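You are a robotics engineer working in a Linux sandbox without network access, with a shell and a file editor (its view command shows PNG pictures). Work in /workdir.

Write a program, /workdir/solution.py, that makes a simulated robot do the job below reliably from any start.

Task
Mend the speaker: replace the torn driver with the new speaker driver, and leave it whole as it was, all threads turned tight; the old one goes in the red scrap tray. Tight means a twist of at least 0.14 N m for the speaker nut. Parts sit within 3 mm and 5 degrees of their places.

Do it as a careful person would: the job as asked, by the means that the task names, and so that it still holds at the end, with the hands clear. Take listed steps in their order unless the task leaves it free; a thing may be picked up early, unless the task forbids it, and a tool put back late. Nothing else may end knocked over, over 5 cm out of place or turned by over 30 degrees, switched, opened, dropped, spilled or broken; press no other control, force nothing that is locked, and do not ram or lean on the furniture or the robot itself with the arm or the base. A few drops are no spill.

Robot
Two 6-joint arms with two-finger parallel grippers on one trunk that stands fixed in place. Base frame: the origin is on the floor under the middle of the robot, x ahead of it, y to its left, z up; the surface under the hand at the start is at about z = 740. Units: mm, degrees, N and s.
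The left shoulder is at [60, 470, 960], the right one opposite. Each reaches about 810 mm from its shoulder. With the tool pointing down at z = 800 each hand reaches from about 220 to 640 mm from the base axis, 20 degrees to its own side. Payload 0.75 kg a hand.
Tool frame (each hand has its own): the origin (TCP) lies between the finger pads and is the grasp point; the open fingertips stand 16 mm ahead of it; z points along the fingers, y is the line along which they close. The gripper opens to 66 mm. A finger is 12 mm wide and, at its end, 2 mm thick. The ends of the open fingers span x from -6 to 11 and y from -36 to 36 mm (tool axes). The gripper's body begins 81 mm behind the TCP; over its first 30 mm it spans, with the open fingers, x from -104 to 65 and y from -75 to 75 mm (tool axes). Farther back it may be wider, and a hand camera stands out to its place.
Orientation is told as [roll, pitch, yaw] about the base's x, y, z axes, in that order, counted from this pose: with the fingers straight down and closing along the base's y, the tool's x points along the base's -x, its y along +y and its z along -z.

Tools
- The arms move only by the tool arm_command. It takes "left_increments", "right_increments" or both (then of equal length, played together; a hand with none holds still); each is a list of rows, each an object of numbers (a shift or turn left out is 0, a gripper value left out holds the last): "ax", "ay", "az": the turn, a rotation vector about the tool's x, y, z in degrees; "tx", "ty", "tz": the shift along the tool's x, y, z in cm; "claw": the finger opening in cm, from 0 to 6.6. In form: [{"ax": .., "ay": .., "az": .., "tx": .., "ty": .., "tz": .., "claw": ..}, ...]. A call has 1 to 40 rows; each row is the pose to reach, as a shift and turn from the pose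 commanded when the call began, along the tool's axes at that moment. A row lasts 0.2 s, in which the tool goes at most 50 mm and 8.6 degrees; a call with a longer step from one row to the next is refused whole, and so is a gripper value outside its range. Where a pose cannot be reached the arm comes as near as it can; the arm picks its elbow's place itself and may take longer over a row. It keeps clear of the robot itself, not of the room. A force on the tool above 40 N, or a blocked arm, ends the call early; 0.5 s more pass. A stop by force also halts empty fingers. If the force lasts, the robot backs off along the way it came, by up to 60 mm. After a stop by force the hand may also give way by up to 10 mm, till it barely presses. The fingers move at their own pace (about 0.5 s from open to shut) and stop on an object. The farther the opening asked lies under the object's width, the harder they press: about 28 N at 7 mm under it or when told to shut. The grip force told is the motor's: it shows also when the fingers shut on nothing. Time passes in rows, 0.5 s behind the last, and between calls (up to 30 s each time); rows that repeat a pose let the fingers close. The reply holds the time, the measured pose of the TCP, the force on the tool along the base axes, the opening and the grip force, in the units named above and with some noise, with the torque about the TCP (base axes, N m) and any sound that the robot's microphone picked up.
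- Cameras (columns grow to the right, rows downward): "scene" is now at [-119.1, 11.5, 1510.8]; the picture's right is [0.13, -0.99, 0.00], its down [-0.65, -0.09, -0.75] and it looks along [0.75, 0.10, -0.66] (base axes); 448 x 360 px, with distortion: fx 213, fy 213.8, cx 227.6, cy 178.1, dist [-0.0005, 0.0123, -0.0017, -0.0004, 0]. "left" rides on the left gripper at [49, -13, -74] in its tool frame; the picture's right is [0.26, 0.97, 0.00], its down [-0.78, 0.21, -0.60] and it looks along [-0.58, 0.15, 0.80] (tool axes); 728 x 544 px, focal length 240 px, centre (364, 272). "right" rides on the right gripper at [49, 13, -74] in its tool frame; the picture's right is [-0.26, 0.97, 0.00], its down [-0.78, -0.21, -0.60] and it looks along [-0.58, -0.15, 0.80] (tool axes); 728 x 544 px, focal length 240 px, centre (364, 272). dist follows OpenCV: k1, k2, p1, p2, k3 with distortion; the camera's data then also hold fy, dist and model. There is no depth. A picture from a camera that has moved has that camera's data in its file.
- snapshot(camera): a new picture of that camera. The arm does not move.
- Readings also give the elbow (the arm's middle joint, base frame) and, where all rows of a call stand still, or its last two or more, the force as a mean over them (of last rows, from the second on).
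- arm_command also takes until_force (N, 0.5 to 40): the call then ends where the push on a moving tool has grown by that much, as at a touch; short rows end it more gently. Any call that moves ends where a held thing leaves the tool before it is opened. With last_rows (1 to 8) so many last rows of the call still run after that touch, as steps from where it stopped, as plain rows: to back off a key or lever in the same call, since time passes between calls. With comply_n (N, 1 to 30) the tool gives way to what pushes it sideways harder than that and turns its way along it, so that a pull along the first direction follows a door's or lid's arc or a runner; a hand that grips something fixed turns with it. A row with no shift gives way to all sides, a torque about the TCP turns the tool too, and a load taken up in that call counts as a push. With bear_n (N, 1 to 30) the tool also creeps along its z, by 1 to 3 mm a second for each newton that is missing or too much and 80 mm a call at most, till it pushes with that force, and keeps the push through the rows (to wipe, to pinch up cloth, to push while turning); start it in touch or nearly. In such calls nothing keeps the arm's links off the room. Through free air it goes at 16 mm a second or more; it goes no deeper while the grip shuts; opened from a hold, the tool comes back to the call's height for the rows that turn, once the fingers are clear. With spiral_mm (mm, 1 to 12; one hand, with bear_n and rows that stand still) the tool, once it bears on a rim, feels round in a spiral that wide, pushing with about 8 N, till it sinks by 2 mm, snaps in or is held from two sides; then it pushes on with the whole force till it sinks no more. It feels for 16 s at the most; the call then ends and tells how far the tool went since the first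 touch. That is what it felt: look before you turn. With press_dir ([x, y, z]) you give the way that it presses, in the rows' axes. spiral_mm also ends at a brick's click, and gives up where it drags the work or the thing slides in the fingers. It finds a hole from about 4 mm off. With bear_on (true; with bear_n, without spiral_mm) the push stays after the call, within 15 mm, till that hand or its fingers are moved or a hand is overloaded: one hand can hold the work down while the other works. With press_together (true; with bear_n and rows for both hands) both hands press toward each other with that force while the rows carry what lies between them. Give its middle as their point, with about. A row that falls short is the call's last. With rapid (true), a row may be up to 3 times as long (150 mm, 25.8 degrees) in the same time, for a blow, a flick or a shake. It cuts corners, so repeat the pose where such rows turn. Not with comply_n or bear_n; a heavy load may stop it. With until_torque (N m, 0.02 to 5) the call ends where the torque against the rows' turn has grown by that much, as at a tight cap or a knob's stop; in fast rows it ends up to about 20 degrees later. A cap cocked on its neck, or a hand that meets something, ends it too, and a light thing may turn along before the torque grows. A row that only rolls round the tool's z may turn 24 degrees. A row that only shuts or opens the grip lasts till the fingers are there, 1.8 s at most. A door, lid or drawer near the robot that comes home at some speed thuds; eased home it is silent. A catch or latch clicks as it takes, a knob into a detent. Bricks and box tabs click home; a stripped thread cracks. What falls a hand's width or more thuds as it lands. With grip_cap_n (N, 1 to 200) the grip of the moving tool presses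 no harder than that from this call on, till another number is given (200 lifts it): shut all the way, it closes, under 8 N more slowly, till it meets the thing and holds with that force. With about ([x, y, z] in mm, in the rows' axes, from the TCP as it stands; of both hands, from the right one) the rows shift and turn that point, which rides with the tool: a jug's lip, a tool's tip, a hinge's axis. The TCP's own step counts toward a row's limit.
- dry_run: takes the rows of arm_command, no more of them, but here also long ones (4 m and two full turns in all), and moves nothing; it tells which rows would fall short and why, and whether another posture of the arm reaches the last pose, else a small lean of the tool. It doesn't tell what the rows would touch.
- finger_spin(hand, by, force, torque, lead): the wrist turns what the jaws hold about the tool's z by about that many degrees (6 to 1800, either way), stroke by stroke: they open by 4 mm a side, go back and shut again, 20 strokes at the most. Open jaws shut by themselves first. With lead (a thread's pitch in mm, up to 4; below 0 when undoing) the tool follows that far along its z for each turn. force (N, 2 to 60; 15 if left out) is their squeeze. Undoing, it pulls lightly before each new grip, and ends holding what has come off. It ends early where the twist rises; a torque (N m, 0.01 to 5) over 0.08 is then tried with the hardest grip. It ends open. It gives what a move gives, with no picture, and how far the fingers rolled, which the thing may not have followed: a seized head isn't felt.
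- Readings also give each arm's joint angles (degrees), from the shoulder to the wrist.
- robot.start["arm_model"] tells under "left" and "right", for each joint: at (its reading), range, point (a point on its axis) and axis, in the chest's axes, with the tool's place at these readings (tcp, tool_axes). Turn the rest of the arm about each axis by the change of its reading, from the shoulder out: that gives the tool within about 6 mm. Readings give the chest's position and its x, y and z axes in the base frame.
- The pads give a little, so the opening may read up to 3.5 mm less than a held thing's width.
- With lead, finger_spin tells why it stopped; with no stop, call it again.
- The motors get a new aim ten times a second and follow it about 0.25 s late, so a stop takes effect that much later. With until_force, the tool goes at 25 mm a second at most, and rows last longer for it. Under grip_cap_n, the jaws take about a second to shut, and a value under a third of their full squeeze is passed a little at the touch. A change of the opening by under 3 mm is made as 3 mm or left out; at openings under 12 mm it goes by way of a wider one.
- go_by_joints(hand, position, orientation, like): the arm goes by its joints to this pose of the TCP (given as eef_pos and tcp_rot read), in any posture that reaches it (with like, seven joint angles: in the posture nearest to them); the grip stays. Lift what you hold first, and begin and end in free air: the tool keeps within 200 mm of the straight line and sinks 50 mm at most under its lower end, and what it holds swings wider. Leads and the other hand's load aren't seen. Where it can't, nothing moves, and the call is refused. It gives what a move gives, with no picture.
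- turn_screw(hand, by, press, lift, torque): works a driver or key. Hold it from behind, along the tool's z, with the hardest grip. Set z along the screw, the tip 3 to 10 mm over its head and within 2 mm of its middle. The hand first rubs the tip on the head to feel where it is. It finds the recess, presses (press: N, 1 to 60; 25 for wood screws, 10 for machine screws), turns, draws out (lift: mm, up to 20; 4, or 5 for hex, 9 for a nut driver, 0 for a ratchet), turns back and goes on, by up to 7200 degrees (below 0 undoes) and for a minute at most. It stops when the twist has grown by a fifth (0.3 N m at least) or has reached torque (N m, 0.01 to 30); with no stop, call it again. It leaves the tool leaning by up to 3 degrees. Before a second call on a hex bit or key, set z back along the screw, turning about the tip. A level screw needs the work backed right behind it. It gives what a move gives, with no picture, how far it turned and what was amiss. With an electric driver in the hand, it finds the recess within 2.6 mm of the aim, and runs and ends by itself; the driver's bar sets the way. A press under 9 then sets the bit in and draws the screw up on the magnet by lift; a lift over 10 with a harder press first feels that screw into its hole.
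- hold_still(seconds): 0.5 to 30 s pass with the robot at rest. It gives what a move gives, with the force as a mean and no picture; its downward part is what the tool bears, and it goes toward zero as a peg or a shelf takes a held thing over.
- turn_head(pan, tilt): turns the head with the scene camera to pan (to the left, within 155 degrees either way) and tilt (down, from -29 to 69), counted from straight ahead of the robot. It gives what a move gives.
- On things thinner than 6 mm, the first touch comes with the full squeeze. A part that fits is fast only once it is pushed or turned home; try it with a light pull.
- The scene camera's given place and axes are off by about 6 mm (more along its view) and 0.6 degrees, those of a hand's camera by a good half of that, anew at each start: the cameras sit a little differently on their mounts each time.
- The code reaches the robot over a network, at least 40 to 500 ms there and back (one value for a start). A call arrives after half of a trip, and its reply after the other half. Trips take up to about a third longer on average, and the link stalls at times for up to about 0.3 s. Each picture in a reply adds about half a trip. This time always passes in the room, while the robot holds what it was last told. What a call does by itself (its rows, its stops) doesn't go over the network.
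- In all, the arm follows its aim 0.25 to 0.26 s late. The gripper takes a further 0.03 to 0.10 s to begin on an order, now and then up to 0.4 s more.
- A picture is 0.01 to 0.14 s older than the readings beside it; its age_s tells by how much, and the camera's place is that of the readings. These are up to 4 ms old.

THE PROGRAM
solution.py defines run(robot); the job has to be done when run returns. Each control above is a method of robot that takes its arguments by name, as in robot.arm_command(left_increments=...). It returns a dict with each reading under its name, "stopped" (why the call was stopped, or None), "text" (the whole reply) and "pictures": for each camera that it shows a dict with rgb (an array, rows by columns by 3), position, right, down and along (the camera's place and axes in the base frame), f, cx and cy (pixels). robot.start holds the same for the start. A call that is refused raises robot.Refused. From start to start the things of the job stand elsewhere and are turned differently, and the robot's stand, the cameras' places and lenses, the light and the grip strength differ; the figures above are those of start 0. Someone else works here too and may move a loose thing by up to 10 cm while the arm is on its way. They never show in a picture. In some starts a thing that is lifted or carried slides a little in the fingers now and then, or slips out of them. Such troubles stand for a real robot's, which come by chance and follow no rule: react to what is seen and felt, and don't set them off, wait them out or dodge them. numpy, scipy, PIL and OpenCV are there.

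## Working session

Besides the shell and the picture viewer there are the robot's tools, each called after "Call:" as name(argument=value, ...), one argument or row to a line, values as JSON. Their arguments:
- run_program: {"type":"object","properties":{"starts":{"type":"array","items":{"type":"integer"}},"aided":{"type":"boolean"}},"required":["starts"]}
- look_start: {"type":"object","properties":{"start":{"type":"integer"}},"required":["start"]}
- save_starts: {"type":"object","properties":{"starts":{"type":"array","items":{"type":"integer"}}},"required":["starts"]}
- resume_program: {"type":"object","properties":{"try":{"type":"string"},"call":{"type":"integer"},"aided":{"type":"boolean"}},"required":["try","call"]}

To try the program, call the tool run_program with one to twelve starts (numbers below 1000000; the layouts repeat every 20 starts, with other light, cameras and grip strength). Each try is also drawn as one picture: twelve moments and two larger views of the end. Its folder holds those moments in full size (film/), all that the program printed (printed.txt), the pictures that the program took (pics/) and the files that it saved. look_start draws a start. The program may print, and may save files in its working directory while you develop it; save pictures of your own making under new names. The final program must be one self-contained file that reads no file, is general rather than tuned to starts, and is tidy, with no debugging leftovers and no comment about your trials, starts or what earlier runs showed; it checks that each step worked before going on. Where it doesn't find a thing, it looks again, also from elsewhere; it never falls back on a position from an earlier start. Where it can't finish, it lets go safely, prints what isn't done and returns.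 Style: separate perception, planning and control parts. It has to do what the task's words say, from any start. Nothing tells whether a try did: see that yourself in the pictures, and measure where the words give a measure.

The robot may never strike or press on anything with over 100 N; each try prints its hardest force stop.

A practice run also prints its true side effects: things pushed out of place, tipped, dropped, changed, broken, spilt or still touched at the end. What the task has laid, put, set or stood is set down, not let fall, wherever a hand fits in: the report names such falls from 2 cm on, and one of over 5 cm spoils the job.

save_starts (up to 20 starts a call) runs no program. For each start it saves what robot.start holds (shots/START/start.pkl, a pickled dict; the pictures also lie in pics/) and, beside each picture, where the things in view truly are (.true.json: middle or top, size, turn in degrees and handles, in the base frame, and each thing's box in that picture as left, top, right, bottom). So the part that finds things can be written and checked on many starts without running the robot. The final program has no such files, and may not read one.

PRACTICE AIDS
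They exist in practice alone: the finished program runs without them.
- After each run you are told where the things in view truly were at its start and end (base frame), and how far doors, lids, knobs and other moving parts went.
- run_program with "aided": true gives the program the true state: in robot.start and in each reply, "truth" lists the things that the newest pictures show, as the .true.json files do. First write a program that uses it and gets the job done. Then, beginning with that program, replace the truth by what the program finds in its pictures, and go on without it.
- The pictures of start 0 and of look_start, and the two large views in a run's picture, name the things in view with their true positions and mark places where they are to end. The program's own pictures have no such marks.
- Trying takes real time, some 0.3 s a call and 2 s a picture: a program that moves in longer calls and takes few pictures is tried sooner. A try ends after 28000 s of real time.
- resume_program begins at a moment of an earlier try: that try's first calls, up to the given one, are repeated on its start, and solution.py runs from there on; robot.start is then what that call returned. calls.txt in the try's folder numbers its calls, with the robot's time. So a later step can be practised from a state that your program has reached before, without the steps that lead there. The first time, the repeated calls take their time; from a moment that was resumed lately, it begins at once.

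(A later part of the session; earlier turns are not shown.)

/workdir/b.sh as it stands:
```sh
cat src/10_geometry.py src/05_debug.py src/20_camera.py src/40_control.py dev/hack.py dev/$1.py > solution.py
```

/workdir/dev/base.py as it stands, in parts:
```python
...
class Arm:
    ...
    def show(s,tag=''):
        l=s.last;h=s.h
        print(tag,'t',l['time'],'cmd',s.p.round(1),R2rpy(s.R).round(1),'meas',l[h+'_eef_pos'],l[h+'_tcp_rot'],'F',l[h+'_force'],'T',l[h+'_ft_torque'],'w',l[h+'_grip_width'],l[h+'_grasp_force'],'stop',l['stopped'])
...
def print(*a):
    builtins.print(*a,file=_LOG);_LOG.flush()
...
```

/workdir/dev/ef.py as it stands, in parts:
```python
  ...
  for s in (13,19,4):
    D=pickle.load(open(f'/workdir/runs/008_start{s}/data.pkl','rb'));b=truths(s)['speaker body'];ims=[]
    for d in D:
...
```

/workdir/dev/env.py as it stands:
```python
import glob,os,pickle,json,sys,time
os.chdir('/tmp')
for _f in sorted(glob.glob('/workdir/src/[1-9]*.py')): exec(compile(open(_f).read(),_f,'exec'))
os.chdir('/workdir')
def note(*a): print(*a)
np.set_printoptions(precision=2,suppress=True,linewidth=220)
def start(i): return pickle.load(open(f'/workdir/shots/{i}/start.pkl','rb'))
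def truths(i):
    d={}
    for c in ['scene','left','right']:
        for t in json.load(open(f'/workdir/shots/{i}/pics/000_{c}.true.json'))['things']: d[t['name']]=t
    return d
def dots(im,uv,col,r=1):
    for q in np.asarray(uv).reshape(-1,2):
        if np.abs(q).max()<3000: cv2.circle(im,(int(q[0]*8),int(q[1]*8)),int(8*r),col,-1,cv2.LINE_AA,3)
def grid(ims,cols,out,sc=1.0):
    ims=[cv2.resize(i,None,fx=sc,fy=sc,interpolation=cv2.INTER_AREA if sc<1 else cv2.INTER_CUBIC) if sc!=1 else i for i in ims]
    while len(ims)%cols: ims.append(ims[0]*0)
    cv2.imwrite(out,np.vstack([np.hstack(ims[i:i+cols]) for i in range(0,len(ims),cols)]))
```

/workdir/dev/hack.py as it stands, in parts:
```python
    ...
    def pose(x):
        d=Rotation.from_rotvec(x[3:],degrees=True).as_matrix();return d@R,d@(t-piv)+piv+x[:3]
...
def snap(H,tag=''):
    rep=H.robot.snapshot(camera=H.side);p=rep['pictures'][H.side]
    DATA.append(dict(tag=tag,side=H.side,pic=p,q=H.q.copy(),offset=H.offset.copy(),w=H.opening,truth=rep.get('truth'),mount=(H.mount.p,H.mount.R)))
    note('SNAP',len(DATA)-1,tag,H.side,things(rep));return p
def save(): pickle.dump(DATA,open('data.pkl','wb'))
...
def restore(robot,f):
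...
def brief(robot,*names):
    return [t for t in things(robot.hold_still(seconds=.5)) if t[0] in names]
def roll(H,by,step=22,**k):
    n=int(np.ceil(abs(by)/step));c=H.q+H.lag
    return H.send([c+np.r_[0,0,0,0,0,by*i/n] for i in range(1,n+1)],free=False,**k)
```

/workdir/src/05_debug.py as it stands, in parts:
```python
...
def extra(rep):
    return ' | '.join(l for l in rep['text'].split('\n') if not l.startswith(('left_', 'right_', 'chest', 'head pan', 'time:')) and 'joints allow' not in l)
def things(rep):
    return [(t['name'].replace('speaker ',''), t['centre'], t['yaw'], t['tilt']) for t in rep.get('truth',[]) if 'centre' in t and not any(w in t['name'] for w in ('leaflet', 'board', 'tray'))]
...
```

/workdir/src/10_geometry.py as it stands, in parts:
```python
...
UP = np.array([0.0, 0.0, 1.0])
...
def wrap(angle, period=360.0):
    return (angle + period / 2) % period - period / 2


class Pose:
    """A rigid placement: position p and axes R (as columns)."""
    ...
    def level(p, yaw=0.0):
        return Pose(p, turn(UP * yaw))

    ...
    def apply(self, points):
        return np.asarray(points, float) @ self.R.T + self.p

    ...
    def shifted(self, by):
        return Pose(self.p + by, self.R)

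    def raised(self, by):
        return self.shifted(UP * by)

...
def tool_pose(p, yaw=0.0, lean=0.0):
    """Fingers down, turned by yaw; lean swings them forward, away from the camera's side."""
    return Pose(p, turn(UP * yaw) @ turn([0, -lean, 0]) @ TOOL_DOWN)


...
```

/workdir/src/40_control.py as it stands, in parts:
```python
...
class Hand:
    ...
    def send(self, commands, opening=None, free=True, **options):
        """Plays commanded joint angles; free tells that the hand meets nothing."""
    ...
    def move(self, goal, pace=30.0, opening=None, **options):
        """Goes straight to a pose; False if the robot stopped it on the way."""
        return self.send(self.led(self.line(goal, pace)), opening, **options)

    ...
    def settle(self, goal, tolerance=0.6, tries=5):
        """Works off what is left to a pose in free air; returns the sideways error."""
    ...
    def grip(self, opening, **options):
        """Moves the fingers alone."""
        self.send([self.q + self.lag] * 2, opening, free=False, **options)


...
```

```bash
cd /workdir; d=$(ls -d runs/014*); cat $d/log.txt | sed "s/\.0,/,/g; s/\.0\]/]/g" | grep -v "^SNAP" | awk '!/^  l/ || NR<14 || /n=1[0-9]/ || /heard/' | cut -c1-230; tail $d/printed.txt
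```

```text
  l t=77.8 n=1 p=[333.3  37.8 860.9] lag=[ 0.1 -0.9  0.1  0.  -0.   1. ] F=[ 0.8 -1.9 -2.8] T=[-0.06 -0.03 -0.05] w=34.0 g=0.0 {} 
  l t=78.5 n=1 p=[333.6  37.6 862.5] lag=[ 0.4 -0.7  0.3 -0.2 -0.2  0.1] F=[ 2.4 -3.1 -2.3] T=[ 0.    0.02 -0.06] w=34.0 g=0.1 {} 
  l t=79.3 n=1 p=[333.8  37.3 863. ] lag=[ 0.4 -0.6  0.4 -0.2 -0.2 -0.5] F=[ 1.7 -3.8 -0.4] T=[0.02 0.05 0.03] w=34.0 g=0.0 {} 
  l t=80.1 n=1 p=[334.4  36.4 863.7] lag=[ 0.4 -0.6  0.4 -0.2  0.1 -0.5] F=[ 4.7 -7.1 -1.3] T=[0.06 0.06 0.06] w=34.0 g=0.0 {} 
  l t=80.9 n=1 p=[333.7  38.1 861.6] lag=[ 0.4  0.7 -0.  -0.2  0.4 -0.2] F=[ 1.9 -2.2  0.5] T=[0.06 0.06 0.08] w=34.0 g=0.1 {} 
  l t=81.7 n=1 p=[332.   38.6 861.4] lag=[ 0.3  0.8 -0.7 -0.1  0.3  0.2] F=[-1.3  2.   0.3] T=[-0.05 -0.01  0.  ] w=34.0 g=0.0 {} 
  l t=82.8 n=3 p=[332.7  36.7 843.1] lag=[ 0.2  1.   0.1 -0.1  0.   0.3] F=[0.  0.  1.4] T=[0.   0.09 0.04] w=34.0 g=0.0 {} 
  l t=84.1 n=2 p=[331.8  36.7 841.8] lag=[ 0.1  0.5  0.  -0.   0.   0.2] F=[0.2 1.3 3.6] T=[-0.08  0.05  0.02] w=20.5 g=32.9 {} 
[('body', [329, 107, 789], -87, 0), ('nut', [325, 177, 826], -87, 0), ('nut', [332, 37, 826], -87, 0)]
  l t=86.4 n=2 p=[331.4  37.2 840.4] lag=[ 0.1  0.3  0.1  0.  -0.2  0.1] F=[-2.3  3.6  1.3] T=[-0.04 -0.01  0.04] w=32.5 g=0.0 {} 
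  l t=89.0 n=10 p=[331.3  37.7 839.9] lag=[ 0.1  0.3  0.1  0.1 -0.3 -0.7] F=[-1.6  2.6  1. ] T=[0.04 0.04 0.09] w=32.5 g=0.1 {} 
  l t=90.1 n=2 p=[330.4  38.2 839.7] lag=[ 0.   0.2  0.1  0.1 -0.5  0. ] F=[-3.3  5.8 -0.4] T=[-0.12 -0.16  0.05] w=20.5 g=33.0 {} 
[('body', [328, 107, 789], -87, 0), ('nut', [324, 177, 826], -87, 0), ('nut', [332, 37, 826], -87, 0)]
[('body', [328, 107, 790], -88, 1), ('nut', [325, 176, 826], -88, 1), ('nut', [330, 37, 826], -88, 1)]
T -160.1 1.15 -0.19 [('body', [328, 107, 790], -88, 1), ('nut', [325, 176, 826], -88, 1), ('nut', [330, 37, 826], -88, 1)]
T -159.3 1.26 -0.22 [('body', [328, 107, 790], -88, 1), ('nut', [325, 176, 826], -88, 1), ('nut', [330, 37, 826], -87, 1)]
T -158.2 1.16 -0.15 [('body', [328, 107, 790], -88, 1), ('nut', [325, 177, 826], -88, 1), ('nut', [330, 37, 826], -85, 1)]
T -156.9 0.88 -0.2 [('body', [328, 107, 790], -88, 1), ('nut', [325, 177, 826], -88, 1), ('nut', [330, 37, 826], -84, 1)]
T -155.7 0.67 -0.18 [('body', [328, 107, 790], -88, 0), ('nut', [325, 177, 826], -88, 0), ('nut', [331, 37, 826], -83, 0)]
T -155.1 1.08 -0.18 [('body', [328, 107, 789], -88, 0), ('nut', [325, 176, 826], -88, 0), ('nut', [331, 37, 826], -83, 0)]
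T -153.9 0.88 -0.18 [('body', [328, 107, 789], -88, 0), ('nut', [325, 176, 826], -88, 0), ('nut', [331, 37, 826], -81, 0)]
T -152.8 0.8 -0.18 [('body', [328, 107, 789], -88, 0), ('nut', [325, 177, 826], -88, 0), ('nut', [331, 37, 826], -81, 0)]
T -148.4 0.43 -0.15 [('body', [328, 107, 789], -88, 0), ('nut', [326, 176, 826], -88, 0), ('nut', [331, 37, 826], -76, 0)]
T -144.8 0.78 -0.17 [('body', [328, 107, 789], -88, 0), ('nut', [325, 176, 826], -88, 0), ('nut', [331, 37, 826], -72, 0)]
T -140.5 0.52 -0.15 [('body', [328, 107, 789], -88, 0), ('nut', [325, 176, 826], -88, 0), ('nut', [331, 37, 826], -68, 0)]
T -136.9 0.89 -0.14 [('body', [328, 107, 789], -88, 0), ('nut', [325, 176, 826], -88, 0), ('nut', [331, 37, 826], -65, 0)]
T -132.6 0.63 -0.1 [('body', [328, 107, 789], -88, 0), ('nut', [325, 176, 826], -88, 0), ('nut', [331, 37, 826], -60, 0)]
T -128.4 0.37 -0.09 [('body', [328, 107, 789], -88, 0), ('nut', [325, 176, 826], -88, 0), ('nut', [331, 37, 826], -56, 0)]
  l t=125.7 n=14 p=[327.7  33.4 839.8] lag=[-0.5  0.1  0.3 -0.1  0.1  1.1] F=[-2.1  1.5 -0.2] T=[ 0.   -0.18 -0.1 ] w=20.3 g=33.0 {} 
STROKE 0 [327.74  33.42 839.84] 20.3 [('body', [320, 104, 789], -84, 0), ('nut', [312, 174, 826], -84, 0), ('nut', [328, 34, 827], -128, 0)]
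  l t=132.0 n=15 p=[328.6  34.9 839.1] lag=[-0.4  0.1  0.2  0.1 -0.1 -0.8] F=[ 1.1 -2.2  0.5] T=[-0.05  0.05  0.07] w=32.3 g=0.0 {} 
[('body', [320, 104, 789], -84, 0), ('nut', [312, 174, 826], -84, 0), ('nut', [327, 34, 827], -128, 0)]
  l t=137.8 n=15 p=[325.9  32.6 839.6] lag=[-0.7  0.2  0.2 -0.1  0.1  1.4] F=[-1.3  1.3 -0.2] T=[ 0.06 -0.07 -0.1 ] w=20.5 g=33.0 {} 
STROKE 1 [325.95  32.61 839.64] 20.5 [('body', [314, 102, 789], -80, 0), ('nut', [302, 171, 826], -80, 0), ('nut', [326, 33, 827], -172, 0)]
  l t=143.6 n=15 p=[329.4  35.3 838.1] lag=[-0.2  0.   0.1  0.   0.1 -0.9] F=[ 1.  -2.4  0.6] T=[0.03 0.06 0.06] w=32.5 g=0.1 {} 
[('body', [314, 102, 789], -80, 0), ('nut', [301, 171, 826], -80, 0), ('nut', [326, 33, 827], -172, 0)]
  l t=149.5 n=15 p=[327.9  34.6 838.6] lag=[-0.4  0.1  0.2  0.1 -0.   0.5] F=[-1.   1.2 -0.2] T=[-0.04  0.09 -0.06] w=20.3 g=33.3 {} 
STROKE 2 [327.88  34.61 838.59] 20.3 [('body', [314, 102, 789], -79, 0), ('nut', [300, 171, 826], -79, 0), ('nut', [328, 34, 828], 146, 0)]
  l t=155.6 n=15 p=[327.6  35.8 839.3] lag=[-0.4  0.   0.4  0.  -0.7 -0.4] F=[-3.4  6.  -0.4] T=[-0.04  0.    0.07] w=32.3 g=0.0 {} 
[('body', [314, 102, 789], -79, 0), ('nut', [300, 171, 826], -79, 0), ('nut', [328, 34, 828], 146, 0)]
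  l t=162.2 n=15 p=[328.1  35.3 842.5] lag=[-0.2 -0.6  0.2 -0.2  0.1  0.9] F=[ 1.1 -2.  -0.2] T=[-0.03  0.2  -0.08] w=20.7 g=33.0 {} 
STROKE 3 [328.12  35.34 842.52] 20.7 [('body', [314, 103, 789], -78, 0), ('nut', [300, 171, 826], -78, 0), ('nut', [328, 34, 829], 105, 0)]
  l t=168.2 n=15 p=[329.3  35.4 843.1] lag=[-0.2 -0.5  0.1  0.2  0.3 -0.5] F=[ 1.1 -1.4 -1.7] T=[-0.04  0.    0.11] w=31.7 g=0.1 {} 
[('body', [314, 103, 789], -78, 0), ('nut', [300, 171, 826], -78, 0), ('nut', [328, 34, 829], 105, 0)]
  l t=174.0 n=15 p=[329.1  34.5 844. ] lag=[-0.2 -0.4  0.2 -0.   0.4  0.8] F=[ 0.9 -3.   0.4] T=[-0.13  0.13 -0.07] w=20.3 g=32.8 {} 
STROKE 4 [329.1   34.5  844.01] 20.3 [('body', [313, 102, 789], -77, 0), ('nut', [298, 170, 826], -77, 0), ('nut', [329, 34, 829], 62, 0)]
  l t=180.0 n=15 p=[329.7  34.7 845. ] lag=[-0.2 -0.4  0.3  0.2  0.2 -0.7] F=[-0.7 -1.3 -1.4] T=[0.   0.09 0.06] w=32.5 g=0.1 {} 
[('body', [313, 102, 789], -77, 0), ('nut', [298, 170, 826], -77, 0), ('nut', [329, 34, 829], 62, 0)]
  l t=185.8 n=15 p=[329.1  34.5 846.2] lag=[-0.2 -0.1  0.2  0.1  0.3  0.9] F=[-1.3  1.4 -0.2] T=[-0.04  0.09 -0.07] w=20.3 g=32.6 {} 
STROKE 5 [329.12  34.5  846.23] 20.3 [('body', [313, 102, 790], -77, 0), ('nut', [297, 170, 826], -76, 0), ('nut', [330, 34, 830], 21, 0)]
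  l t=191.8 n=15 p=[329.6  33.9 847. ] lag=[-0.2 -0.2  0.3  0.1  0.2 -0.7] F=[-0.5 -0.4  0. ] T=[-0.05  0.    0.1 ] w=32.5 g=0.0 {} 
[('body', [313, 102, 789], -77, 0), ('nut', [297, 170, 826], -77, 0), ('nut', [330, 34, 830], 21, 0)]
  l t=198.6 n=15 p=[330.6  28.3 853. ] lag=[-0.4 -0.4  0.4 -0.1  0.7  1.1] F=[ 3.5 -5.5 -1.5] T=[-0.03 -0.01 -0.06] w=18.4 g=33.2 {} 
STROKE 6 [330.6   28.29 853.02] 18.4 [('body', [305, 97, 789], -69, 0), ('nut', [280, 162, 826], -69, 0), ('nut', [330, 33, 833], -20, 7)]
  l t=204.5 n=15 p=[330.7  31.7 852.9] lag=[-0.2 -0.3  0.2  0.1  0.1 -0.6] F=[ 0.8 -2.  -0.4] T=[0.03 0.03 0.04] w=32.5 g=0.1 {} 
[('body', [305, 97, 789], -69, 0), ('nut', [280, 162, 826], -69, 0), ('nut', [331, 31, 831], -10, 0)]
```

```bash
cd /workdir; cat >> dev/hack.py <<'E'
def tr(H,name,near=None):
    T=[t for t in H.robot.snapshot(camera='scene')['truth']+H.robot.snapshot(camera=H.side)['truth'] if t['name']==name]
    if near is not None: T.sort(key=lambda t:np.linalg.norm(np.array(t['centre'][:2])-near[:2]))
    return np.array(T[0]['centre']),T[0]['yaw']
def spk(H):
    c,y=tr(H,'speaker body');return Pose.level([*c[:2],0],90+wrap(y-90,180))
def over(H,g,h=22,opening=None,tag=''):
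    H.move(g.raised(h),opening=opening);H.settle(g.raised(h));snap(H,tag+'hover');H.move(g,10)
def put(H,g,opening,tag=''):
    H.move(g.raised(90));snap(H,tag+'carry');H.move(g.raised(10));H.move(g.raised(-6),4,until_force=4);H.grip(opening);snap(H,tag+'put');H.move(g.raised(35));snap(H,tag+'left');H.move(g.raised(110));snap(H,tag+'high')
E
cat > dev/e3.py <<'E'
def run(robot):
    try: job(robot)
    finally: save()
def job(robot):
    L,R,sp,rep=restore(robot,'/workdir/dev/state12.pkl')
    L.grip(34);L.move(L.pose.raised(40));roll(L,140-L.q[5])
    sp=spk(L);c=sp.apply([-70,0,831]);g=tool_pose(c+UP*9,sp.yaw)
    over(L,g,opening=36,tag='nut');L.grip(0);snap(L,'nutheld');L.move(g.raised(25),8);snap(L,'nutup')
    put(L,tool_pose([390,230,767.5],90),36,'nut')
    sp=spk(L);g=tool_pose(sp.apply([70,0,839]),sp.yaw)
    L.move(g.raised(60));over(L,g,opening=34,tag='nut2');L.grip(0);L.grip(32)
    for k in range(8):
        roll(L,-135-L.q[5]);L.grip(0);roll(L,270);note('STROKE',k,L.pose.p,L.opening,brief(robot,'body','nut'));L.grip(32)
    L.grip(0);L.move(L.pose.raised(25),8);snap(L,'nutup');note('UP',brief(robot,'body','nut'))
    put(L,tool_pose([390,280,767.5],90),36,'nut')
    sp=spk(L)
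    for x,z in((-70,865),(0,900),(70,865)):
        L.move(tool_pose(sp.apply([x,0,z]),sp.yaw),opening=66);snap(L,'nonuts')
    g=tool_pose(sp.apply([0,0,824]),sp.yaw);L.move(g.raised(40));over(L,g,tag='plate');L.grip(0);snap(L,'plateheld');L.move(g.raised(30),8);snap(L,'plateup');L.move(g.raised(60))
    put(L,tool_pose([330,330,767.5],90),66,'plate')
    sp=spk(L)
    for x,z in((-70,865),(-27,850),(0,900),(27,850),(70,865)):
        L.move(tool_pose(sp.apply([x,0,z]),sp.yaw),opening=66);snap(L,'noplate')
    g=tool_pose(sp.apply([-27,0,818.5]),sp.yaw);L.move(g.raised(40));over(L,g,opening=56,tag='torn');L.grip(0);snap(L,'tornheld');L.move(g.raised(30),8);snap(L,'tornup');L.move(g.raised(60))
    put(L,tool_pose([300,-20,783],90),66,'torn')
    sp=spk(L)
    for x,z in((-70,865),(-27,850),(0,900),(27,850)):
        L.move(tool_pose(sp.apply([x,0,z]),sp.yaw),opening=66);snap(L,'empty')
    robot.snapshot(camera='scene')
E
sh b.sh e3
```

```text
(no output)
```

Call:
resume_program(
  try="014_start12",
  call=97,
  aided=true,
)

```text
start 12: the program ran to its end; ended at 291 s after 165 calls; force stops 4, the hardest at 64 N; side effects: none; picture: runs/015_start12/film.png
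truly, at the start (base frame, mm): speaker body middle [326.0, 106.0, 789.0], turned -88.0 degrees; speaker driver middle [393.0, 342.0, 763.0], turned -19.0 degrees; speaker grille middle [326.0, 106.0, 817.0], turned -88.0 degrees; red scrap tray top [322.0, -188.0, 744.0], turned -74.0 degrees; scrap tray middle [322.0, -188.0, 750.0], turned -74.0 degrees; work board middle [461.0, 208.0, 745.0], turned -88.0 degrees; speaker leaflet middle [635.0, 213.0, 883.0], turned -88.0 degrees
truly, at the end (base frame, mm): speaker body middle [302.0, -1.0, 789.0], turned -91.0 degrees; speaker driver middle [302.0, 26.0, 798.0], turned -88.0 degrees; speaker driver middle [398.0, 377.0, 763.0], turned -6.0 degrees; driver clamp middle [302.0, -1.0, 815.0], turned -91.0 degrees; speaker nut middle [303.0, 69.0, 830.0], turned 29.0 degrees; speaker nut middle [301.0, -71.0, 826.0], turned 36.0 degrees; speaker grille middle [442.0, 111.0, 771.0], turned -90.0 degrees; torn driver middle [302.0, -28.0, 798.0], turned -85.0 degrees; red scrap tray top [322.0, -188.0, 744.0], turned -74.0 degrees; scrap tray middle [322.0, -188.0, 750.0], turned -74.0 degrees; work board middle [461.0, 208.0, 745.0], turned -88.0 degrees; speaker leaflet middle [635.0, 213.0, 883.0], turned -88.0 degrees
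```

```bash
cd /workdir; d=$(ls -d runs/015*); cat $d/log.txt | sed "s/\.0,/,/g; s/\.0\]/]/g" | awk '/^SNAP/{printf "%s %s; ",$2,$3;next} !/^  l/ || /stopped/ || /heard/' | cut -c1-330; tail $d/printed.txt; tail -3 runs/014_start12/calls.txt; head -3 runs/014_start12/calls.txt
```

```text
0 nuthover; 1 nutheld; 2 nutup; 3 nutcarry;   l t=126.5 n=5 p=[390.3 221.9 868.7] lag=[ -0.4  11.5   3.4  -1.9 -12.3   0.8] F=[-1.3  1.7 -0.6] T=[-0.06 -0.02 -0.02] w=0.0 g=23.9 {} stopped in row 1 (left hand): the held thing left the tool; the commanded pose is now the measured one
  l t=130.2 n=35 p=[392.2 221.2 836.8] lag=[-0.4 10.1  2.2 -1.8 -9.6  0.8] F=[ 0.8 -1.4  1.2] T=[-0.06 -0.03 -0.03] w=0.0 g=24.3 {'until_force': 4} stopped in row 15 (left hand): the force on the tool changed by as much as was asked; the commanded pose now lies on the row's line, as far along as the tool got
4 nutput;   l t=132.7 n=2 p=[391.8 222.8 837.2] lag=[-0.7  4.7  1.6 -0.7 -4.   0.3] F=[-2.1  1.5  4.6] T=[ 0.01  0.08 -0.05] w=36.3 g=0.8 {} stops so far: 1, the hardest at 45 N | stopped in row 2 (left hand): the force on the tool passed its limit at 45 N (the readings are from after the stop); the commanded pose is now the mea
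5 nutleft; 6 nuthigh; 7 nut2hover; STROKE 0 [394.48 343.61 837.87] 20.3 [('body', [384, 266, 790], -99, 2), ('nut', [396, 335, 827], 161, 2), ('nut', [374, 197, 827], 30, 2)]
STROKE 1 [394.65 340.02 837.31] 20.7 [('body', [383, 267, 789], -99, 0), ('nut', [394, 336, 827], 54, 0), ('nut', [372, 197, 826], 30, 0)]
STROKE 2 [394.49 344.97 838.2 ] 20.3 [('body', [384, 267, 790], -99, 2), ('nut', [396, 336, 828], -83, 2), ('nut', [375, 198, 827], 31, 2)]
STROKE 3 [395.54 342.94 837.62] 20.5 [('body', [384, 268, 790], -99, 1), ('nut', [396, 337, 828], 72, 1), ('nut', [374, 198, 827], 30, 1)]
STROKE 4 [396.21 339.38 837.38] 20.7 [('body', [385, 265, 789], -100, 0), ('nut', [397, 334, 828], -36, 0), ('nut', [373, 196, 826], 30, 0)]
STROKE 5 [396.5  339.47 837.07] 20.3 [('body', [385, 265, 789], -100, 0), ('nut', [397, 334, 829], -141, 0), ('nut', [373, 196, 826], 30, 0)]
STROKE 6 [396.3  339.86 837.37] 20.3 [('body', [385, 265, 789], -100, 0), ('nut', [397, 334, 830], 129, 0), ('nut', [372, 196, 826], 30, 0)]
STROKE 7 [395.06 343.89 837.75] 20.3 [('body', [384, 267, 790], -99, 2), ('nut', [397, 336, 831], 39, 2), ('nut', [374, 197, 827], 30, 2)]
8 nutup; UP [('body', [380, 268, 799], -97, 7), ('nut', [389, 333, 847], 41, 7), ('nut', [373, 195, 828], 33, 7)]
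9 nutcarry;   l t=228.3 n=4 p=[399.7 286.8 837.2] lag=[ 1.3  8.4  2.2  1.6 -8.7 -0.4] F=[0.  0.1 4.3] T=[ 0.05  0.13 -0.07] w=20.5 g=32.7 {} stops so far: 2, the hardest at 49 N | stopped in row 4 (left hand): the force on the tool passed its limit at 49 N (the readings are from after the stop); the commanded pose is now the mea
  l t=229.7 n=25 p=[399.6 286.8 837.3] lag=[  1.3  10.8   2.3   1.5 -11.2  -0.2] F=[-0.5 -0.3  2.8] T=[ 0.01  0.07 -0.03] w=20.5 g=33.4 {'until_force': 4} stops so far: 2, the hardest at 49 N | stopped in row 4 (left hand): the force on the tool changed by as much as was asked; the commanded pose now lies on the row's line, as f
10 nutput;   l t=232.0 n=2 p=[402.1 286.9 837.6] lag=[ 1.6  5.   1.7  1.3 -4.1 -0.1] F=[-2.3  0.   4.3] T=[ 0.01  0.06 -0.02] w=35.9 g=1.0 {} stops so far: 3, the hardest at 53 N | stopped in row 2 (left hand): the force on the tool passed its limit at 53 N (the readings are from after the stop); the commanded pose is now the me
11 nutleft; 12 nuthigh; 13 nonuts; 14 nonuts; 15 nonuts; 16 platehover; 17 plateheld; 18 plateup; 19 platecarry;   l t=250.0 n=4 p=[333.2 326.9 818.8] lag=[-0.2  8.1  0.7 -0.8 -6.   0.4] F=[-2.1  1.6  8.7] T=[ 0.1   0.29 -0.04] w=44.6 g=31.1 {} stops so far: 4, the hardest at 64 N | stopped in row 4 (left hand): the force on the
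  l t=251.4 n=19 p=[333.1 327.  818.8] lag=[-0.1 11.1  0.3 -0.9 -9.   0.6] F=[ 0.6 -0.5  6.6] T=[ 0.25  0.3  -0.11] w=44.6 g=31.1 {'until_force': 4} stops so far: 4, the hardest at 64 N | stopped in row 4 (left hand): the force on the tool changed by as much as was asked; the commanded pose now lies on the row's line, as far alo
20 plateput; 21 plateleft; 22 platehigh; 23 noplate; 24 noplate; 25 noplate; 26 noplate; 27 noplate; 28 tornhover; 29 tornheld; 30 tornup; 31 torncarry;   l t=281.0 n=13 p=[301.8 -27.6 816.1] lag=[-0.5  3.7  2.1  0.2 -3.4  0. ] F=[-1.6  1.7  0.6] T=[ 0.21  0.13 -0.02] w=44.5 g=32.9 {'until_force': 4} stops so far: 4, the hardest
32 tornput; 33 tornleft; 34 tornhigh; 35 empty; 36 empty; 37 empty; 38 empty; 
159 204.5 s arm_command
160 205.6 s hold_still
161 206.8 s arm_command
1 2.7 s arm_command
2 6.9 s arm_command
3 7.0 s snapshot
```

```bash
cd /workdir; sed -i 's/for k in range(8):/for k in range(10):/' dev/e3.py; sh b.sh e3
```

```text
(no output)
```

Call:
resume_program(
  try="014_start12",
  call=160,
  aided=true,
)

```text
start 12: the program ran to its end; ended at 417 s after 182 calls; force stops 0; side effects: none; picture: runs/016_start12/film.png
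truly, at the start (base frame, mm): speaker body middle [326.0, 106.0, 789.0], turned -88.0 degrees; speaker driver middle [393.0, 342.0, 763.0], turned -19.0 degrees; speaker grille middle [326.0, 106.0, 817.0], turned -88.0 degrees; red scrap tray top [322.0, -188.0, 744.0], turned -74.0 degrees; scrap tray middle [322.0, -188.0, 750.0], turned -74.0 degrees; work board middle [461.0, 208.0, 745.0], turned -88.0 degrees; speaker leaflet middle [635.0, 213.0, 883.0], turned -88.0 degrees
truly, at the end (base frame, mm): speaker body middle [303.0, 95.0, 789.0], turned -70.0 degrees; speaker driver middle [293.0, 121.0, 798.0], turned -70.0 degrees; speaker driver middle [393.0, 342.0, 763.0], turned -19.0 degrees; driver clamp middle [328.0, 331.0, 754.0], turned -90.0 degrees; speaker nut middle [388.0, 236.0, 756.0], turned -32.0 degrees; speaker grille middle [437.0, 109.0, 771.0], turned -87.0 degrees; torn driver middle [302.0, -19.0, 763.0], turned -89.0 degrees; red scrap tray top [322.0, -188.0, 744.0], turned -74.0 degrees; work board middle [461.0, 208.0, 745.0], turned -88.0 degrees; scrap tray middle [322.0, -188.0, 750.0], turned -74.0 degrees; speaker leaflet middle [635.0, 213.0, 883.0], turned -88.0 degrees
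```

```bash
cd /workdir; cat > lg.sh <<'E'
d=$(ls -d runs/* | tail -1); cat $d/log.txt | sed "s/\.0,/,/g; s/\.0\]/]/g; s/; the commanded pose.*//; s/(the readings are from after the stop)//" | awk '/^SNAP/{printf "%s %s; ",$2,$3;next} !/^  [lr]/ || /stopped/ || /heard/' | cut -c1-330; tail $d/printed.txt; tail -1 $d/calls.txt
E
sh lg.sh
```

```text
0 nuthover; 1 nutheld; 2 nutup; 3 nutcarry;   l t=226.8 n=7 p=[389.2 231.5 768.1] lag=[ 0.3  1.7 -0.2  0.1 -0.8  0.4] F=[-0.3  0.6 -1. ] T=[-0.02 -0.02 -0.02] w=18.8 g=32.9 {'until_force': 4} stopped in row 7 (left hand): the force on the tool changed by as much as was asked
4 nutput; 5 nutleft; 6 nuthigh; 7 nut2hover; STROKE 0 [279.54 161.19 838.13] 20.7 [('body', [304, 96, 789], -69, 0), ('nut', [280, 161, 827], -162, 0), ('nut', [388, 236, 756], -32, 0)]
STROKE 1 [279.66 161.4  838.25] 20.5 [('body', [304, 95, 789], -69, 0), ('nut', [279, 161, 827], 103, 0), ('nut', [388, 236, 756], -32, 0)]
STROKE 2 [279.12 160.98 838.12] 20.3 [('body', [304, 95, 789], -69, 0), ('nut', [279, 160, 828], 8, 0), ('nut', [388, 236, 756], -32, 0)]
STROKE 3 [279.46 161.2  837.84] 20.3 [('body', [304, 95, 789], -69, 0), ('nut', [279, 160, 828], -83, 0), ('nut', [388, 236, 756], -32, 0)]
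STROKE 4 [278.97 159.75 837.78] 20.3 [('body', [304, 94, 789], -69, 0), ('nut', [279, 160, 829], -174, 0), ('nut', [388, 236, 756], -32, 0)]
STROKE 5 [279.39 160.78 836.99] 20.3 [('body', [304, 94, 789], -69, 0), ('nut', [279, 160, 830], 95, 0), ('nut', [388, 236, 756], -32, 0)]
STROKE 6 [278.93 160.78 837.42] 20.3 [('body', [303, 94, 789], -69, 0), ('nut', [279, 160, 830], 5, 0), ('nut', [388, 236, 756], -32, 0)]
STROKE 7 [278.92 161.   837.31] 20.3 [('body', [303, 95, 789], -70, 0), ('nut', [279, 160, 831], -85, 0), ('nut', [388, 236, 756], -32, 0)]
STROKE 8 [278.53 160.48 837.62] 20.3 [('body', [303, 94, 789], -70, 0), ('nut', [278, 160, 831], -176, 1), ('nut', [388, 236, 756], -32, 0)]
STROKE 9 [279.02 161.2  837.41] 20.3 [('body', [303, 94, 789], -70, 0), ('nut', [279, 160, 831], 94, 1), ('nut', [388, 236, 756], -32, 0)]
8 nutup; UP [('body', [303, 94, 789], -70, 0), ('nut', [277, 163, 852], 95, 0), ('nut', [388, 236, 756], -32, 0)]
9 nutcarry;   l t=350.0 n=7 p=[392.9 280.7 765.9] lag=[ 0.5  1.2  0.3 -0.  -0.3  0.4] F=[-1.7  0.1  4.4] T=[ 0.03  0.05 -0.03] w=20.3 g=32.8 {'until_force': 4} stopped in row 7 (left hand): the force on the tool changed by as much as was asked
10 nutput; 11 nutleft; 12 nuthigh; 13 nonuts; 14 nonuts; 15 nonuts; 16 platehover; 17 plateheld; 18 plateup; 19 platecarry;   l t=377.7 n=6 p=[330.4 330.7 766. ] lag=[-0.1  1.4  0.4  0.  -1.2  0.5] F=[-0.8  0.8 -1. ] T=[-0.05 -0.03 -0.01] w=45.2 g=33.0 {'until_force': 4} stopped in row 6 (left hand): the force on the tool change
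20 plateput; 21 plateleft; 22 platehigh; 23 noplate; 24 noplate; 25 noplate; 26 noplate; 27 noplate; 28 tornhover; 29 tornheld; 30 tornup; 31 torncarry;   l t=406.7 n=7 p=[301.  -20.4 783.3] lag=[ 0.3  1.2  0.5  0.2 -0.8  0.8] F=[ 2.2 -5.4  3.7] T=[ 0.11  0.19 -0.03] w=38.2 g=33.4 {'until_force': 4} stopped in row 7 (left hand):
32 tornput; 33 tornleft; 34 tornhigh; 35 empty; 36 empty; 37 empty; 38 empty; 
342 416.5 s snapshot
```

```bash
cd /workdir; cat > dev/show.py <<'E'
import pickle,sys,cv2,numpy as np
# show.py data.pkl cols scale crop idx...
D=pickle.load(open(sys.argv[1]+'/data.pkl','rb'));cols=int(sys.argv[2]);sc=float(sys.argv[3]);crop=sys.argv[4]
ims=[]
for i in map(int,sys.argv[5:]):
    im=cv2.rotate(D[i]['pic']['rgb'][:,:,::-1].copy(),cv2.ROTATE_180)
    if crop!='-':
        a,b,c,d=map(int,crop.split(','));im=im[b:d,a:c]
    im=cv2.resize(im,None,fx=sc,fy=sc,interpolation=cv2.INTER_AREA if sc<1 else cv2.INTER_CUBIC)
    cv2.putText(im,f"{i} {D[i]['tag']}",(5,15),0,0.5,(0,255,255),1);ims.append(im)
while len(ims)%cols: ims.append(ims[0]*0)
cv2.imwrite('/workdir/pics/a.png',np.vstack([np.hstack(ims[i:i+cols]) for i in range(0,len(ims),cols)]))
E
python3 dev/show.py runs/016_start12 4 1.3 215,200,515,500 2 4 5 8 13 15 17 18 21 24 30 36
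```

```text
(no output)
```

View /workdir/pics/a.png

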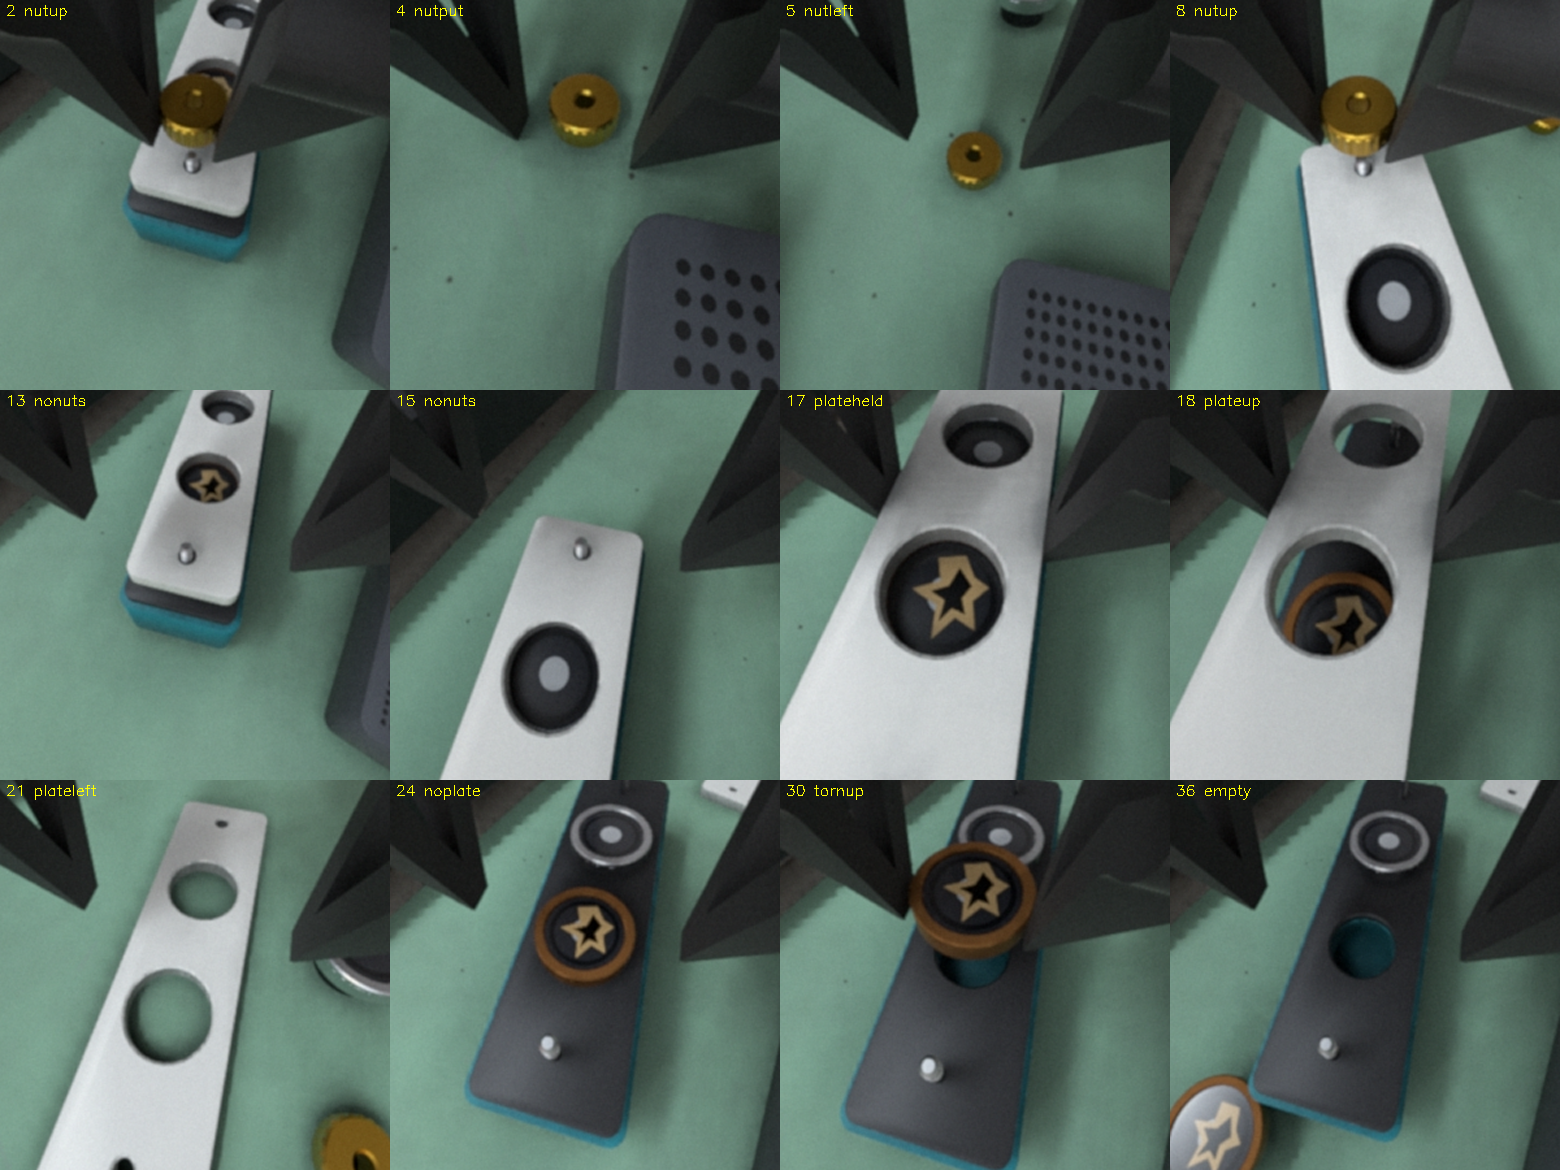

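```bash
cd /workdir; cat >> dev/hack.py <<'E'
def where(H,name,near):
    T=[t for t in H.robot.hold_still(seconds=.5)['truth'] if t['name']==name]
    T.sort(key=lambda t:np.linalg.norm(np.array(t['centre'][:2])-near[:2]))
    return np.array(T[0]['centre']),T[0]['yaw'],T[0]['tilt']
def trial(H,name,target,g,h,offs,spiral=False,bear=6):
    """g: tool pose with the part seated; h: hover height"""
    for o in offs:
        gg=g.shifted(np.r_[o,0.]);H.move(gg.raised(h));H.settle(gg.raised(h));snap(H,'try')
        c0=where(H,name,target)
        if spiral:
            H.move(gg.raised(h-6),4)
            H.send([H.q+H.lag]*3,free=False,bear_n=bear,spiral_mm=5);note('   ',extra(dict(text=H.text)))
        else: H.move(gg.raised(-5),4,until_force=5)
        c=where(H,name,target);note('TRY',name,o,'hover',c0[0]-target,c0[1:],'end',c[0]-target,c[1:],'tcp',H.pose.p-g.p,H.force,brief(H.robot,'body'))
        H.lag=np.clip(H.lag,-1,1);H.move(Pose(H.pose.p*[1,1,0]+UP*(g.p[2]+h),g.R),10)
E
cat > dev/e3.py <<'E'
def run(robot):
    try: job(robot)
    finally: save()
def job(robot):
    L,R,sp,rep=restore(robot,'/workdir/dev/state12.pkl')
    L.move(L.pose.raised(50));g=tool_pose([393,342,781],90);L.move(g.raised(120));snap(L,'newhigh');over(L,g,opening=60,tag='new');L.grip(0);snap(L,'newheld');L.move(g.raised(100));snap(L,'newup')
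    sp=spk(L);t=sp.apply([-27,0,798]);g=tool_pose(t+UP*18,sp.yaw);L.move(g.raised(60));snap(L,'newcarry')
    c=where(L,'speaker driver',L.pose.p);g=g.shifted((L.pose.p-c[0])*[1,1,0]);note('inhand',L.pose.p-c[0])
    trial(L,'speaker driver',t,g,26,[(4,0),(3,0),(2,0),(0,2),(0,-3),(1,0)])
    trial(L,'speaker driver',t,g,26,[(3,0),(0,3)],True)
    trial(L,'speaker driver',t,g,26,[(0,0)])
    L.move(g.raised(-4),4,until_force=5);L.grip(56);L.move(g.raised(70));snap(L,'newin');note(things(robot.hold_still(seconds=.5)))
    g=tool_pose([328,331,767.5],90);L.move(g.raised(120),opening=66);over(L,g,tag='plate');L.grip(0);snap(L,'plateheld');L.move(g.raised(110));snap(L,'plateup')
    sp=spk(L);t=sp.apply([0,0,815.5]);g=tool_pose(t+UP*13,sp.yaw);L.move(g.raised(50));snap(L,'platecarry')
    c=where(L,'driver clamp',L.pose.p);g=tool_pose(g.p+(L.pose.p-c[0])*[1,1,0],sp.yaw+wrap(L.pose.yaw-c[1],180));note('inhand',L.pose.p-c[0],c)
    trial(L,'driver clamp',t,g,26,[(3,0),(2,0),(0,2),(0,-3),(1,0),(0,0)])
    trial(L,'driver clamp',t,g,26,[(3,0),(0,3)],True)
    trial(L,'driver clamp',t,g,26,[(0,0)])
    L.move(g.raised(-4),4,until_force=5);L.grip(62);L.move(g.raised(70));snap(L,'platein');note(things(robot.hold_still(seconds=.5)))
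E
sh b.sh e3
```

```text
(no output)
```

Call:
resume_program(
  try="016_start12",
  call=342,
  aided=true,
)

```text
start 12: the program ran to its end; ended at 704 s after 253 calls; force stops 0; side effects: none; picture: runs/017_start12/film.png
truly, at the start (base frame, mm): speaker body middle [326.0, 106.0, 789.0], turned -88.0 degrees; speaker driver middle [393.0, 342.0, 763.0], turned -19.0 degrees; speaker grille middle [326.0, 106.0, 817.0], turned -88.0 degrees; red scrap tray top [322.0, -188.0, 744.0], turned -74.0 degrees; scrap tray middle [322.0, -188.0, 750.0], turned -74.0 degrees; work board middle [461.0, 208.0, 745.0], turned -88.0 degrees; speaker leaflet middle [635.0, 213.0, 883.0], turned -88.0 degrees
truly, at the end (base frame, mm): speaker body middle [298.0, 106.0, 789.0], turned -71.0 degrees; speaker driver middle [289.0, 131.0, 798.0], turned -71.0 degrees; speaker driver middle [311.0, 68.0, 814.0], turned 1.0 degrees; driver clamp middle [302.0, 95.0, 833.0], turned -70.0 degrees; speaker nut middle [392.0, 279.0, 756.0], turned 103.0 degrees; speaker nut middle [388.0, 236.0, 756.0], turned -32.0 degrees; speaker grille middle [437.0, 109.0, 771.0], turned -87.0 degrees; torn driver middle [302.0, -19.0, 763.0], turned -89.0 degrees; red scrap tray top [322.0, -188.0, 744.0], turned -74.0 degrees; work board middle [461.0, 208.0, 745.0], turned -88.0 degrees; scrap tray middle [322.0, -188.0, 750.0], turned -74.0 degrees; speaker leaflet middle [635.0, 213.0, 883.0], turned -88.0 degrees
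```

```bash
cd /workdir; sh lg.sh | grep -v "changed by as much"
```

```text
0 newhigh; 1 newhover; 2 newheld; 3 newup; 4 newcarry; inhand [ 0.11 -0.82 18.11]
TRY speaker driver (4, 0) hover [ 3.77  0.37 26.  ] (2, 1) end [ 2.77  0.37 16.  ] (2, 1) tcp [ 3.99 -1.13 15.65] [ 0.4 -1.1  0.6] [('body', [303, 95, 789], -70, 0)]
TRY speaker driver (3, 0) hover [ 0.77  1.37 26.  ] (2, 0) end [ 2.77 -0.63 16.  ] (2, 1) tcp [ 3.45 -0.48 15.6 ] [-0.5 -0.7  2.9] [('body', [303, 95, 789], -70, 0)]
TRY speaker driver (2, 0) hover [ 1.77 -2.63 27.  ] (2, 1) end [ 2.77 -2.63 16.  ] (2, 2) tcp [ 2.89 -2.8  15.25] [0.1 1.3 1.1] [('body', [303, 95, 789], -70, 0)]
TRY speaker driver (0, 2) hover [ 0.77  0.37 28.  ] (2, 1) end [-0.23  0.37 14.  ] (2, 1) tcp [-0.11  0.6  13.32] [ 0.3 -1.7 -0.2] [('body', [303, 95, 789], -70, 0)]
TRY speaker driver (0, -3) hover [-0.23 -2.63 26.  ] (3, 1) end [ 0.77 -1.63 15.  ] (3, 1) tcp [ 0.94 -1.54 14.97] [ 0.  -0.3 -0.8] [('body', [302, 95, 789], -70, 0)]
TRY speaker driver (1, 0) hover [ 0.77  0.37 27.  ] (3, 1) end [ 1.77 -1.63 16.  ] (3, 1) tcp [ 2.25 -1.66 15.3 ] [-0.1  0.8  1.4] [('body', [302, 95, 789], -70, 0)]
11 try;   l t=517.9 n=3 p=[311.7  69.8 816.7] lag=[-0.4 -0.4 -2.5 -0.1  4.2 -0.3] F=[ 0.8 -0.9  2.6] T=[-0.05  0.08 -0.02] w=38.4 g=32.7 {'bear_n': 6, 'spiral_mm': 5} the left tool went since the first touch: [-4, 3.3, -14.5] | stopped in row 3 (left hand): it sank and bears again, or is held from two sides
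    the left tool went since the first touch: [-4, 3.3, -14.5] | stopped in row 3 (left hand): it sank and bears again, or is held from two sides
TRY speaker driver (3, 0) hover [ 2.77 -1.63 27.  ] (3, 1) end [-1.23  0.37  1.  ] (3, 3) tcp [-0.65  1.03  0.72] [ 0.8 -0.9  2.6] [('body', [302, 95, 789], -70, 0)]
12 try;   l t=539.2 n=3 p=[310.3  72.2 821.8] lag=[ 0.1 -0.2 -1.6  0.1  3.  -0.4] F=[ 0.  -0.6  1.8] T=[0.02 0.06 0.02] w=38.4 g=33.3 {'bear_n': 6, 'spiral_mm': 5} the left tool went since the first touch: [-2, 3.5, -9.1] | stopped in row 3 (left hand): it sank and bears again, or is held from two sides
    the left tool went since the first touch: [-2, 3.5, -9.1] | stopped in row 3 (left hand): it sank and bears again, or is held from two sides
TRY speaker driver (0, 3) hover [ 0.77  2.37 27.  ] (3, 2) end [-2.23  2.37  6.  ] (4, 8) tcp [-2.03  3.43  5.82] [ 0.  -0.6  1.8] [('body', [301, 97, 789], -70, 0)]
TRY speaker driver (0, 0) hover [-0.23 -1.63 28.  ] (3, 7) end [ 1.77 -4.63 16.  ] (3, 7) tcp [ 1.21 -3.07 15.06] [-0.1  0.7  1. ] [('body', [301, 98, 789], -70, 0)]
14 newin; [('body', [301, 98, 789], -70, 0), ('driver', [291, 123, 798], -70, 0), ('driver', [314, 64, 814], 4, 8), ('driver clamp', [328, 331, 754], -90, 0), ('nut', [392, 279, 756], 103, 0), ('nut', [388, 236, 756], -32, 0), ('grille', [437, 109, 771], -87, 0), ('torn driver', [302, -19, 763], -89, 0)]
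15 platehover; 16 plateheld; 17 plateup; 18 platecarry; inhand [ 0.18  0.79 12.89] (array([302.,  99., 862.]), -71, 1)
TRY driver clamp (3, 0) hover [ 3.   0.  26.5] (-70, 1) end [ 1.  -1.  15.5] (-69, 2) tcp [ 1.66 -0.94 15.08] [ 0.9 -1.3  0.1] [('body', [301, 98, 789], -70, 0)]
TRY driver clamp (2, 0) hover [ 1.   1.  24.5] (-69, 1) end [ 0.   0.  15.5] (-69, 2) tcp [ 0.88 -0.08 14.8 ] [-1.4  1.2  0.1] [('body', [301, 98, 789], -70, 0)]
TRY driver clamp (0, 2) hover [ 1.   2.  25.5] (-70, 1) end [ 1.   1.  15.5] (-69, 1) tcp [ 0.84 -0.08 14.95] [-1.8  0.9  2. ] [('body', [301, 98, 789], -70, 0)]
TRY driver clamp (0, -3) hover [ 0.  -4.  25.5] (-70, 1) end [-1.  -1.  18.5] (-70, 1) tcp [ 0.32 -3.34 17.92] [-1.4  1.4 -2. ] [('body', [301, 98, 789], -70, 0)]
TRY driver clamp (1, 0) hover [ 2.   1.  27.5] (-69, 0) end [ 2.   0.  17.5] (-69, 0) tcp [ 2.15 -0.32 17.17] [-1.  -0.1 -0.6] [('body', [301, 98, 789], -70, 0)]
TRY driver clamp (0, 0) hover [ 0.   0.  26.5] (-69, 0) end [ 0.  -1.  15.5] (-69, 1) tcp [ 0.41 -1.1  15.13] [-0.3  1.   0.6] [('body', [301, 98, 789], -70, 0)]
25 try;     the left tool went since the first touch: [-5.9, 1.8, -6.4]
TRY driver clamp (3, 0) hover [ 3.   0.  25.5] (-69, 0) end [-2.   0.  11.5] (-72, 7) tcp [-2.06  0.51 10.79] [-2.3 -3.5  7.2] [('body', [301, 98, 789], -70, 0)]
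26 try;   l t=683.6 n=3 p=[300.3  91.6 842. ] lag=[-0.9  0.2 -1.2 -0.6  4.2 -0.4] F=[-2.9  2.3 -0.7] T=[-0.16 -0.06 -0.02] w=45.0 g=31.9 {'bear_n': 6, 'spiral_mm': 5} the left tool went since the first touch: [-3, -7.8, -4] | stopped in row 3 (left hand): it sank and bears again, or is held from two sides
    the left tool went since the first touch: [-3, -7.8, -4] | stopped in row 3 (left hand): it sank and bears again, or is held from two sides
TRY driver clamp (0, 3) hover [ 0.   4.  26.5] (-70, 4) end [-1.  -8.  14.5] (-70, 5) tcp [-0.84 -7.22 13.47] [-2.9  2.3 -0.7] [('body', [298, 106, 789], -71, 0)]
TRY driver clamp (0, 0) hover [ 0.  -1.  27.5] (-70, 2) end [ 2.  -3.  17.5] (-70, 0) tcp [ 1.75 -3.89 16.18] [0.1 0.  0.9] [('body', [298, 106, 789], -71, 0)]
28 platein; [('body', [298, 106, 789], -71, 0), ('driver', [289, 131, 798], -71, 0), ('driver', [311, 68, 814], 1, 0), ('driver clamp', [302, 95, 833], -70, 0), ('nut', [392, 279, 756], 103, 0), ('nut', [388, 236, 756], -32, 0), ('grille', [437, 109, 771], -87, 0), ('torn driver', [302, -19, 763], -89, 0)]
595 704.0 s hold_still
```

```bash
cd /workdir; cat > /tmp/a.py <<'E'
exec(open('/workdir/dev/env.py').read())
D=pickle.load(open('runs/016_start12/data.pkl','rb'));D2=pickle.load(open('runs/017_start12/data.pkl','rb'))
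ims=[]
for d,(a,b) in ((D[33],(250,240)),(D2[1],(250,220)),(D2[0],(250,280)),(D[26],(250,220)),(D[36],(250,300)),(D[13],(240,260))):
    im=cv2.rotate(d['pic']['rgb'][:,:,::-1].copy(),cv2.ROTATE_180)[b:b+220,a:a+220]
    ims.append(cv2.resize((255*(im/255.)**.75).astype(np.uint8),None,fx=2.3,fy=2.3,interpolation=cv2.INTER_CUBIC))
grid(ims,3,'pics/a.png')
E
python3 /tmp/a.py; python3 -c "
import pickle
s=pickle.load(open('/workdir/shots/0/start.pkl','rb'));print({k:(v if k!='rgb' else v.shape) for k,v in s['pictures']['scene'].items()})"
```

```text
{'position': array([-119.1,   11.5, 1510.8]), 'right': array([ 0.1305, -0.9914,  0.    ]), 'down': array([-0.6516, -0.0858, -0.7537]), 'along': array([ 0.7473,  0.0984, -0.6572]), 'f': 213.0, 'cx': 227.6, 'cy': 178.1, 'fy': 213.8, 'dist': array([-0.0005,  0.0123, -0.0017, -0.0004,  0.    ]), 'model': 'radial', 'age_s': 0.027, 'rgb': (360, 448, 3)}
```

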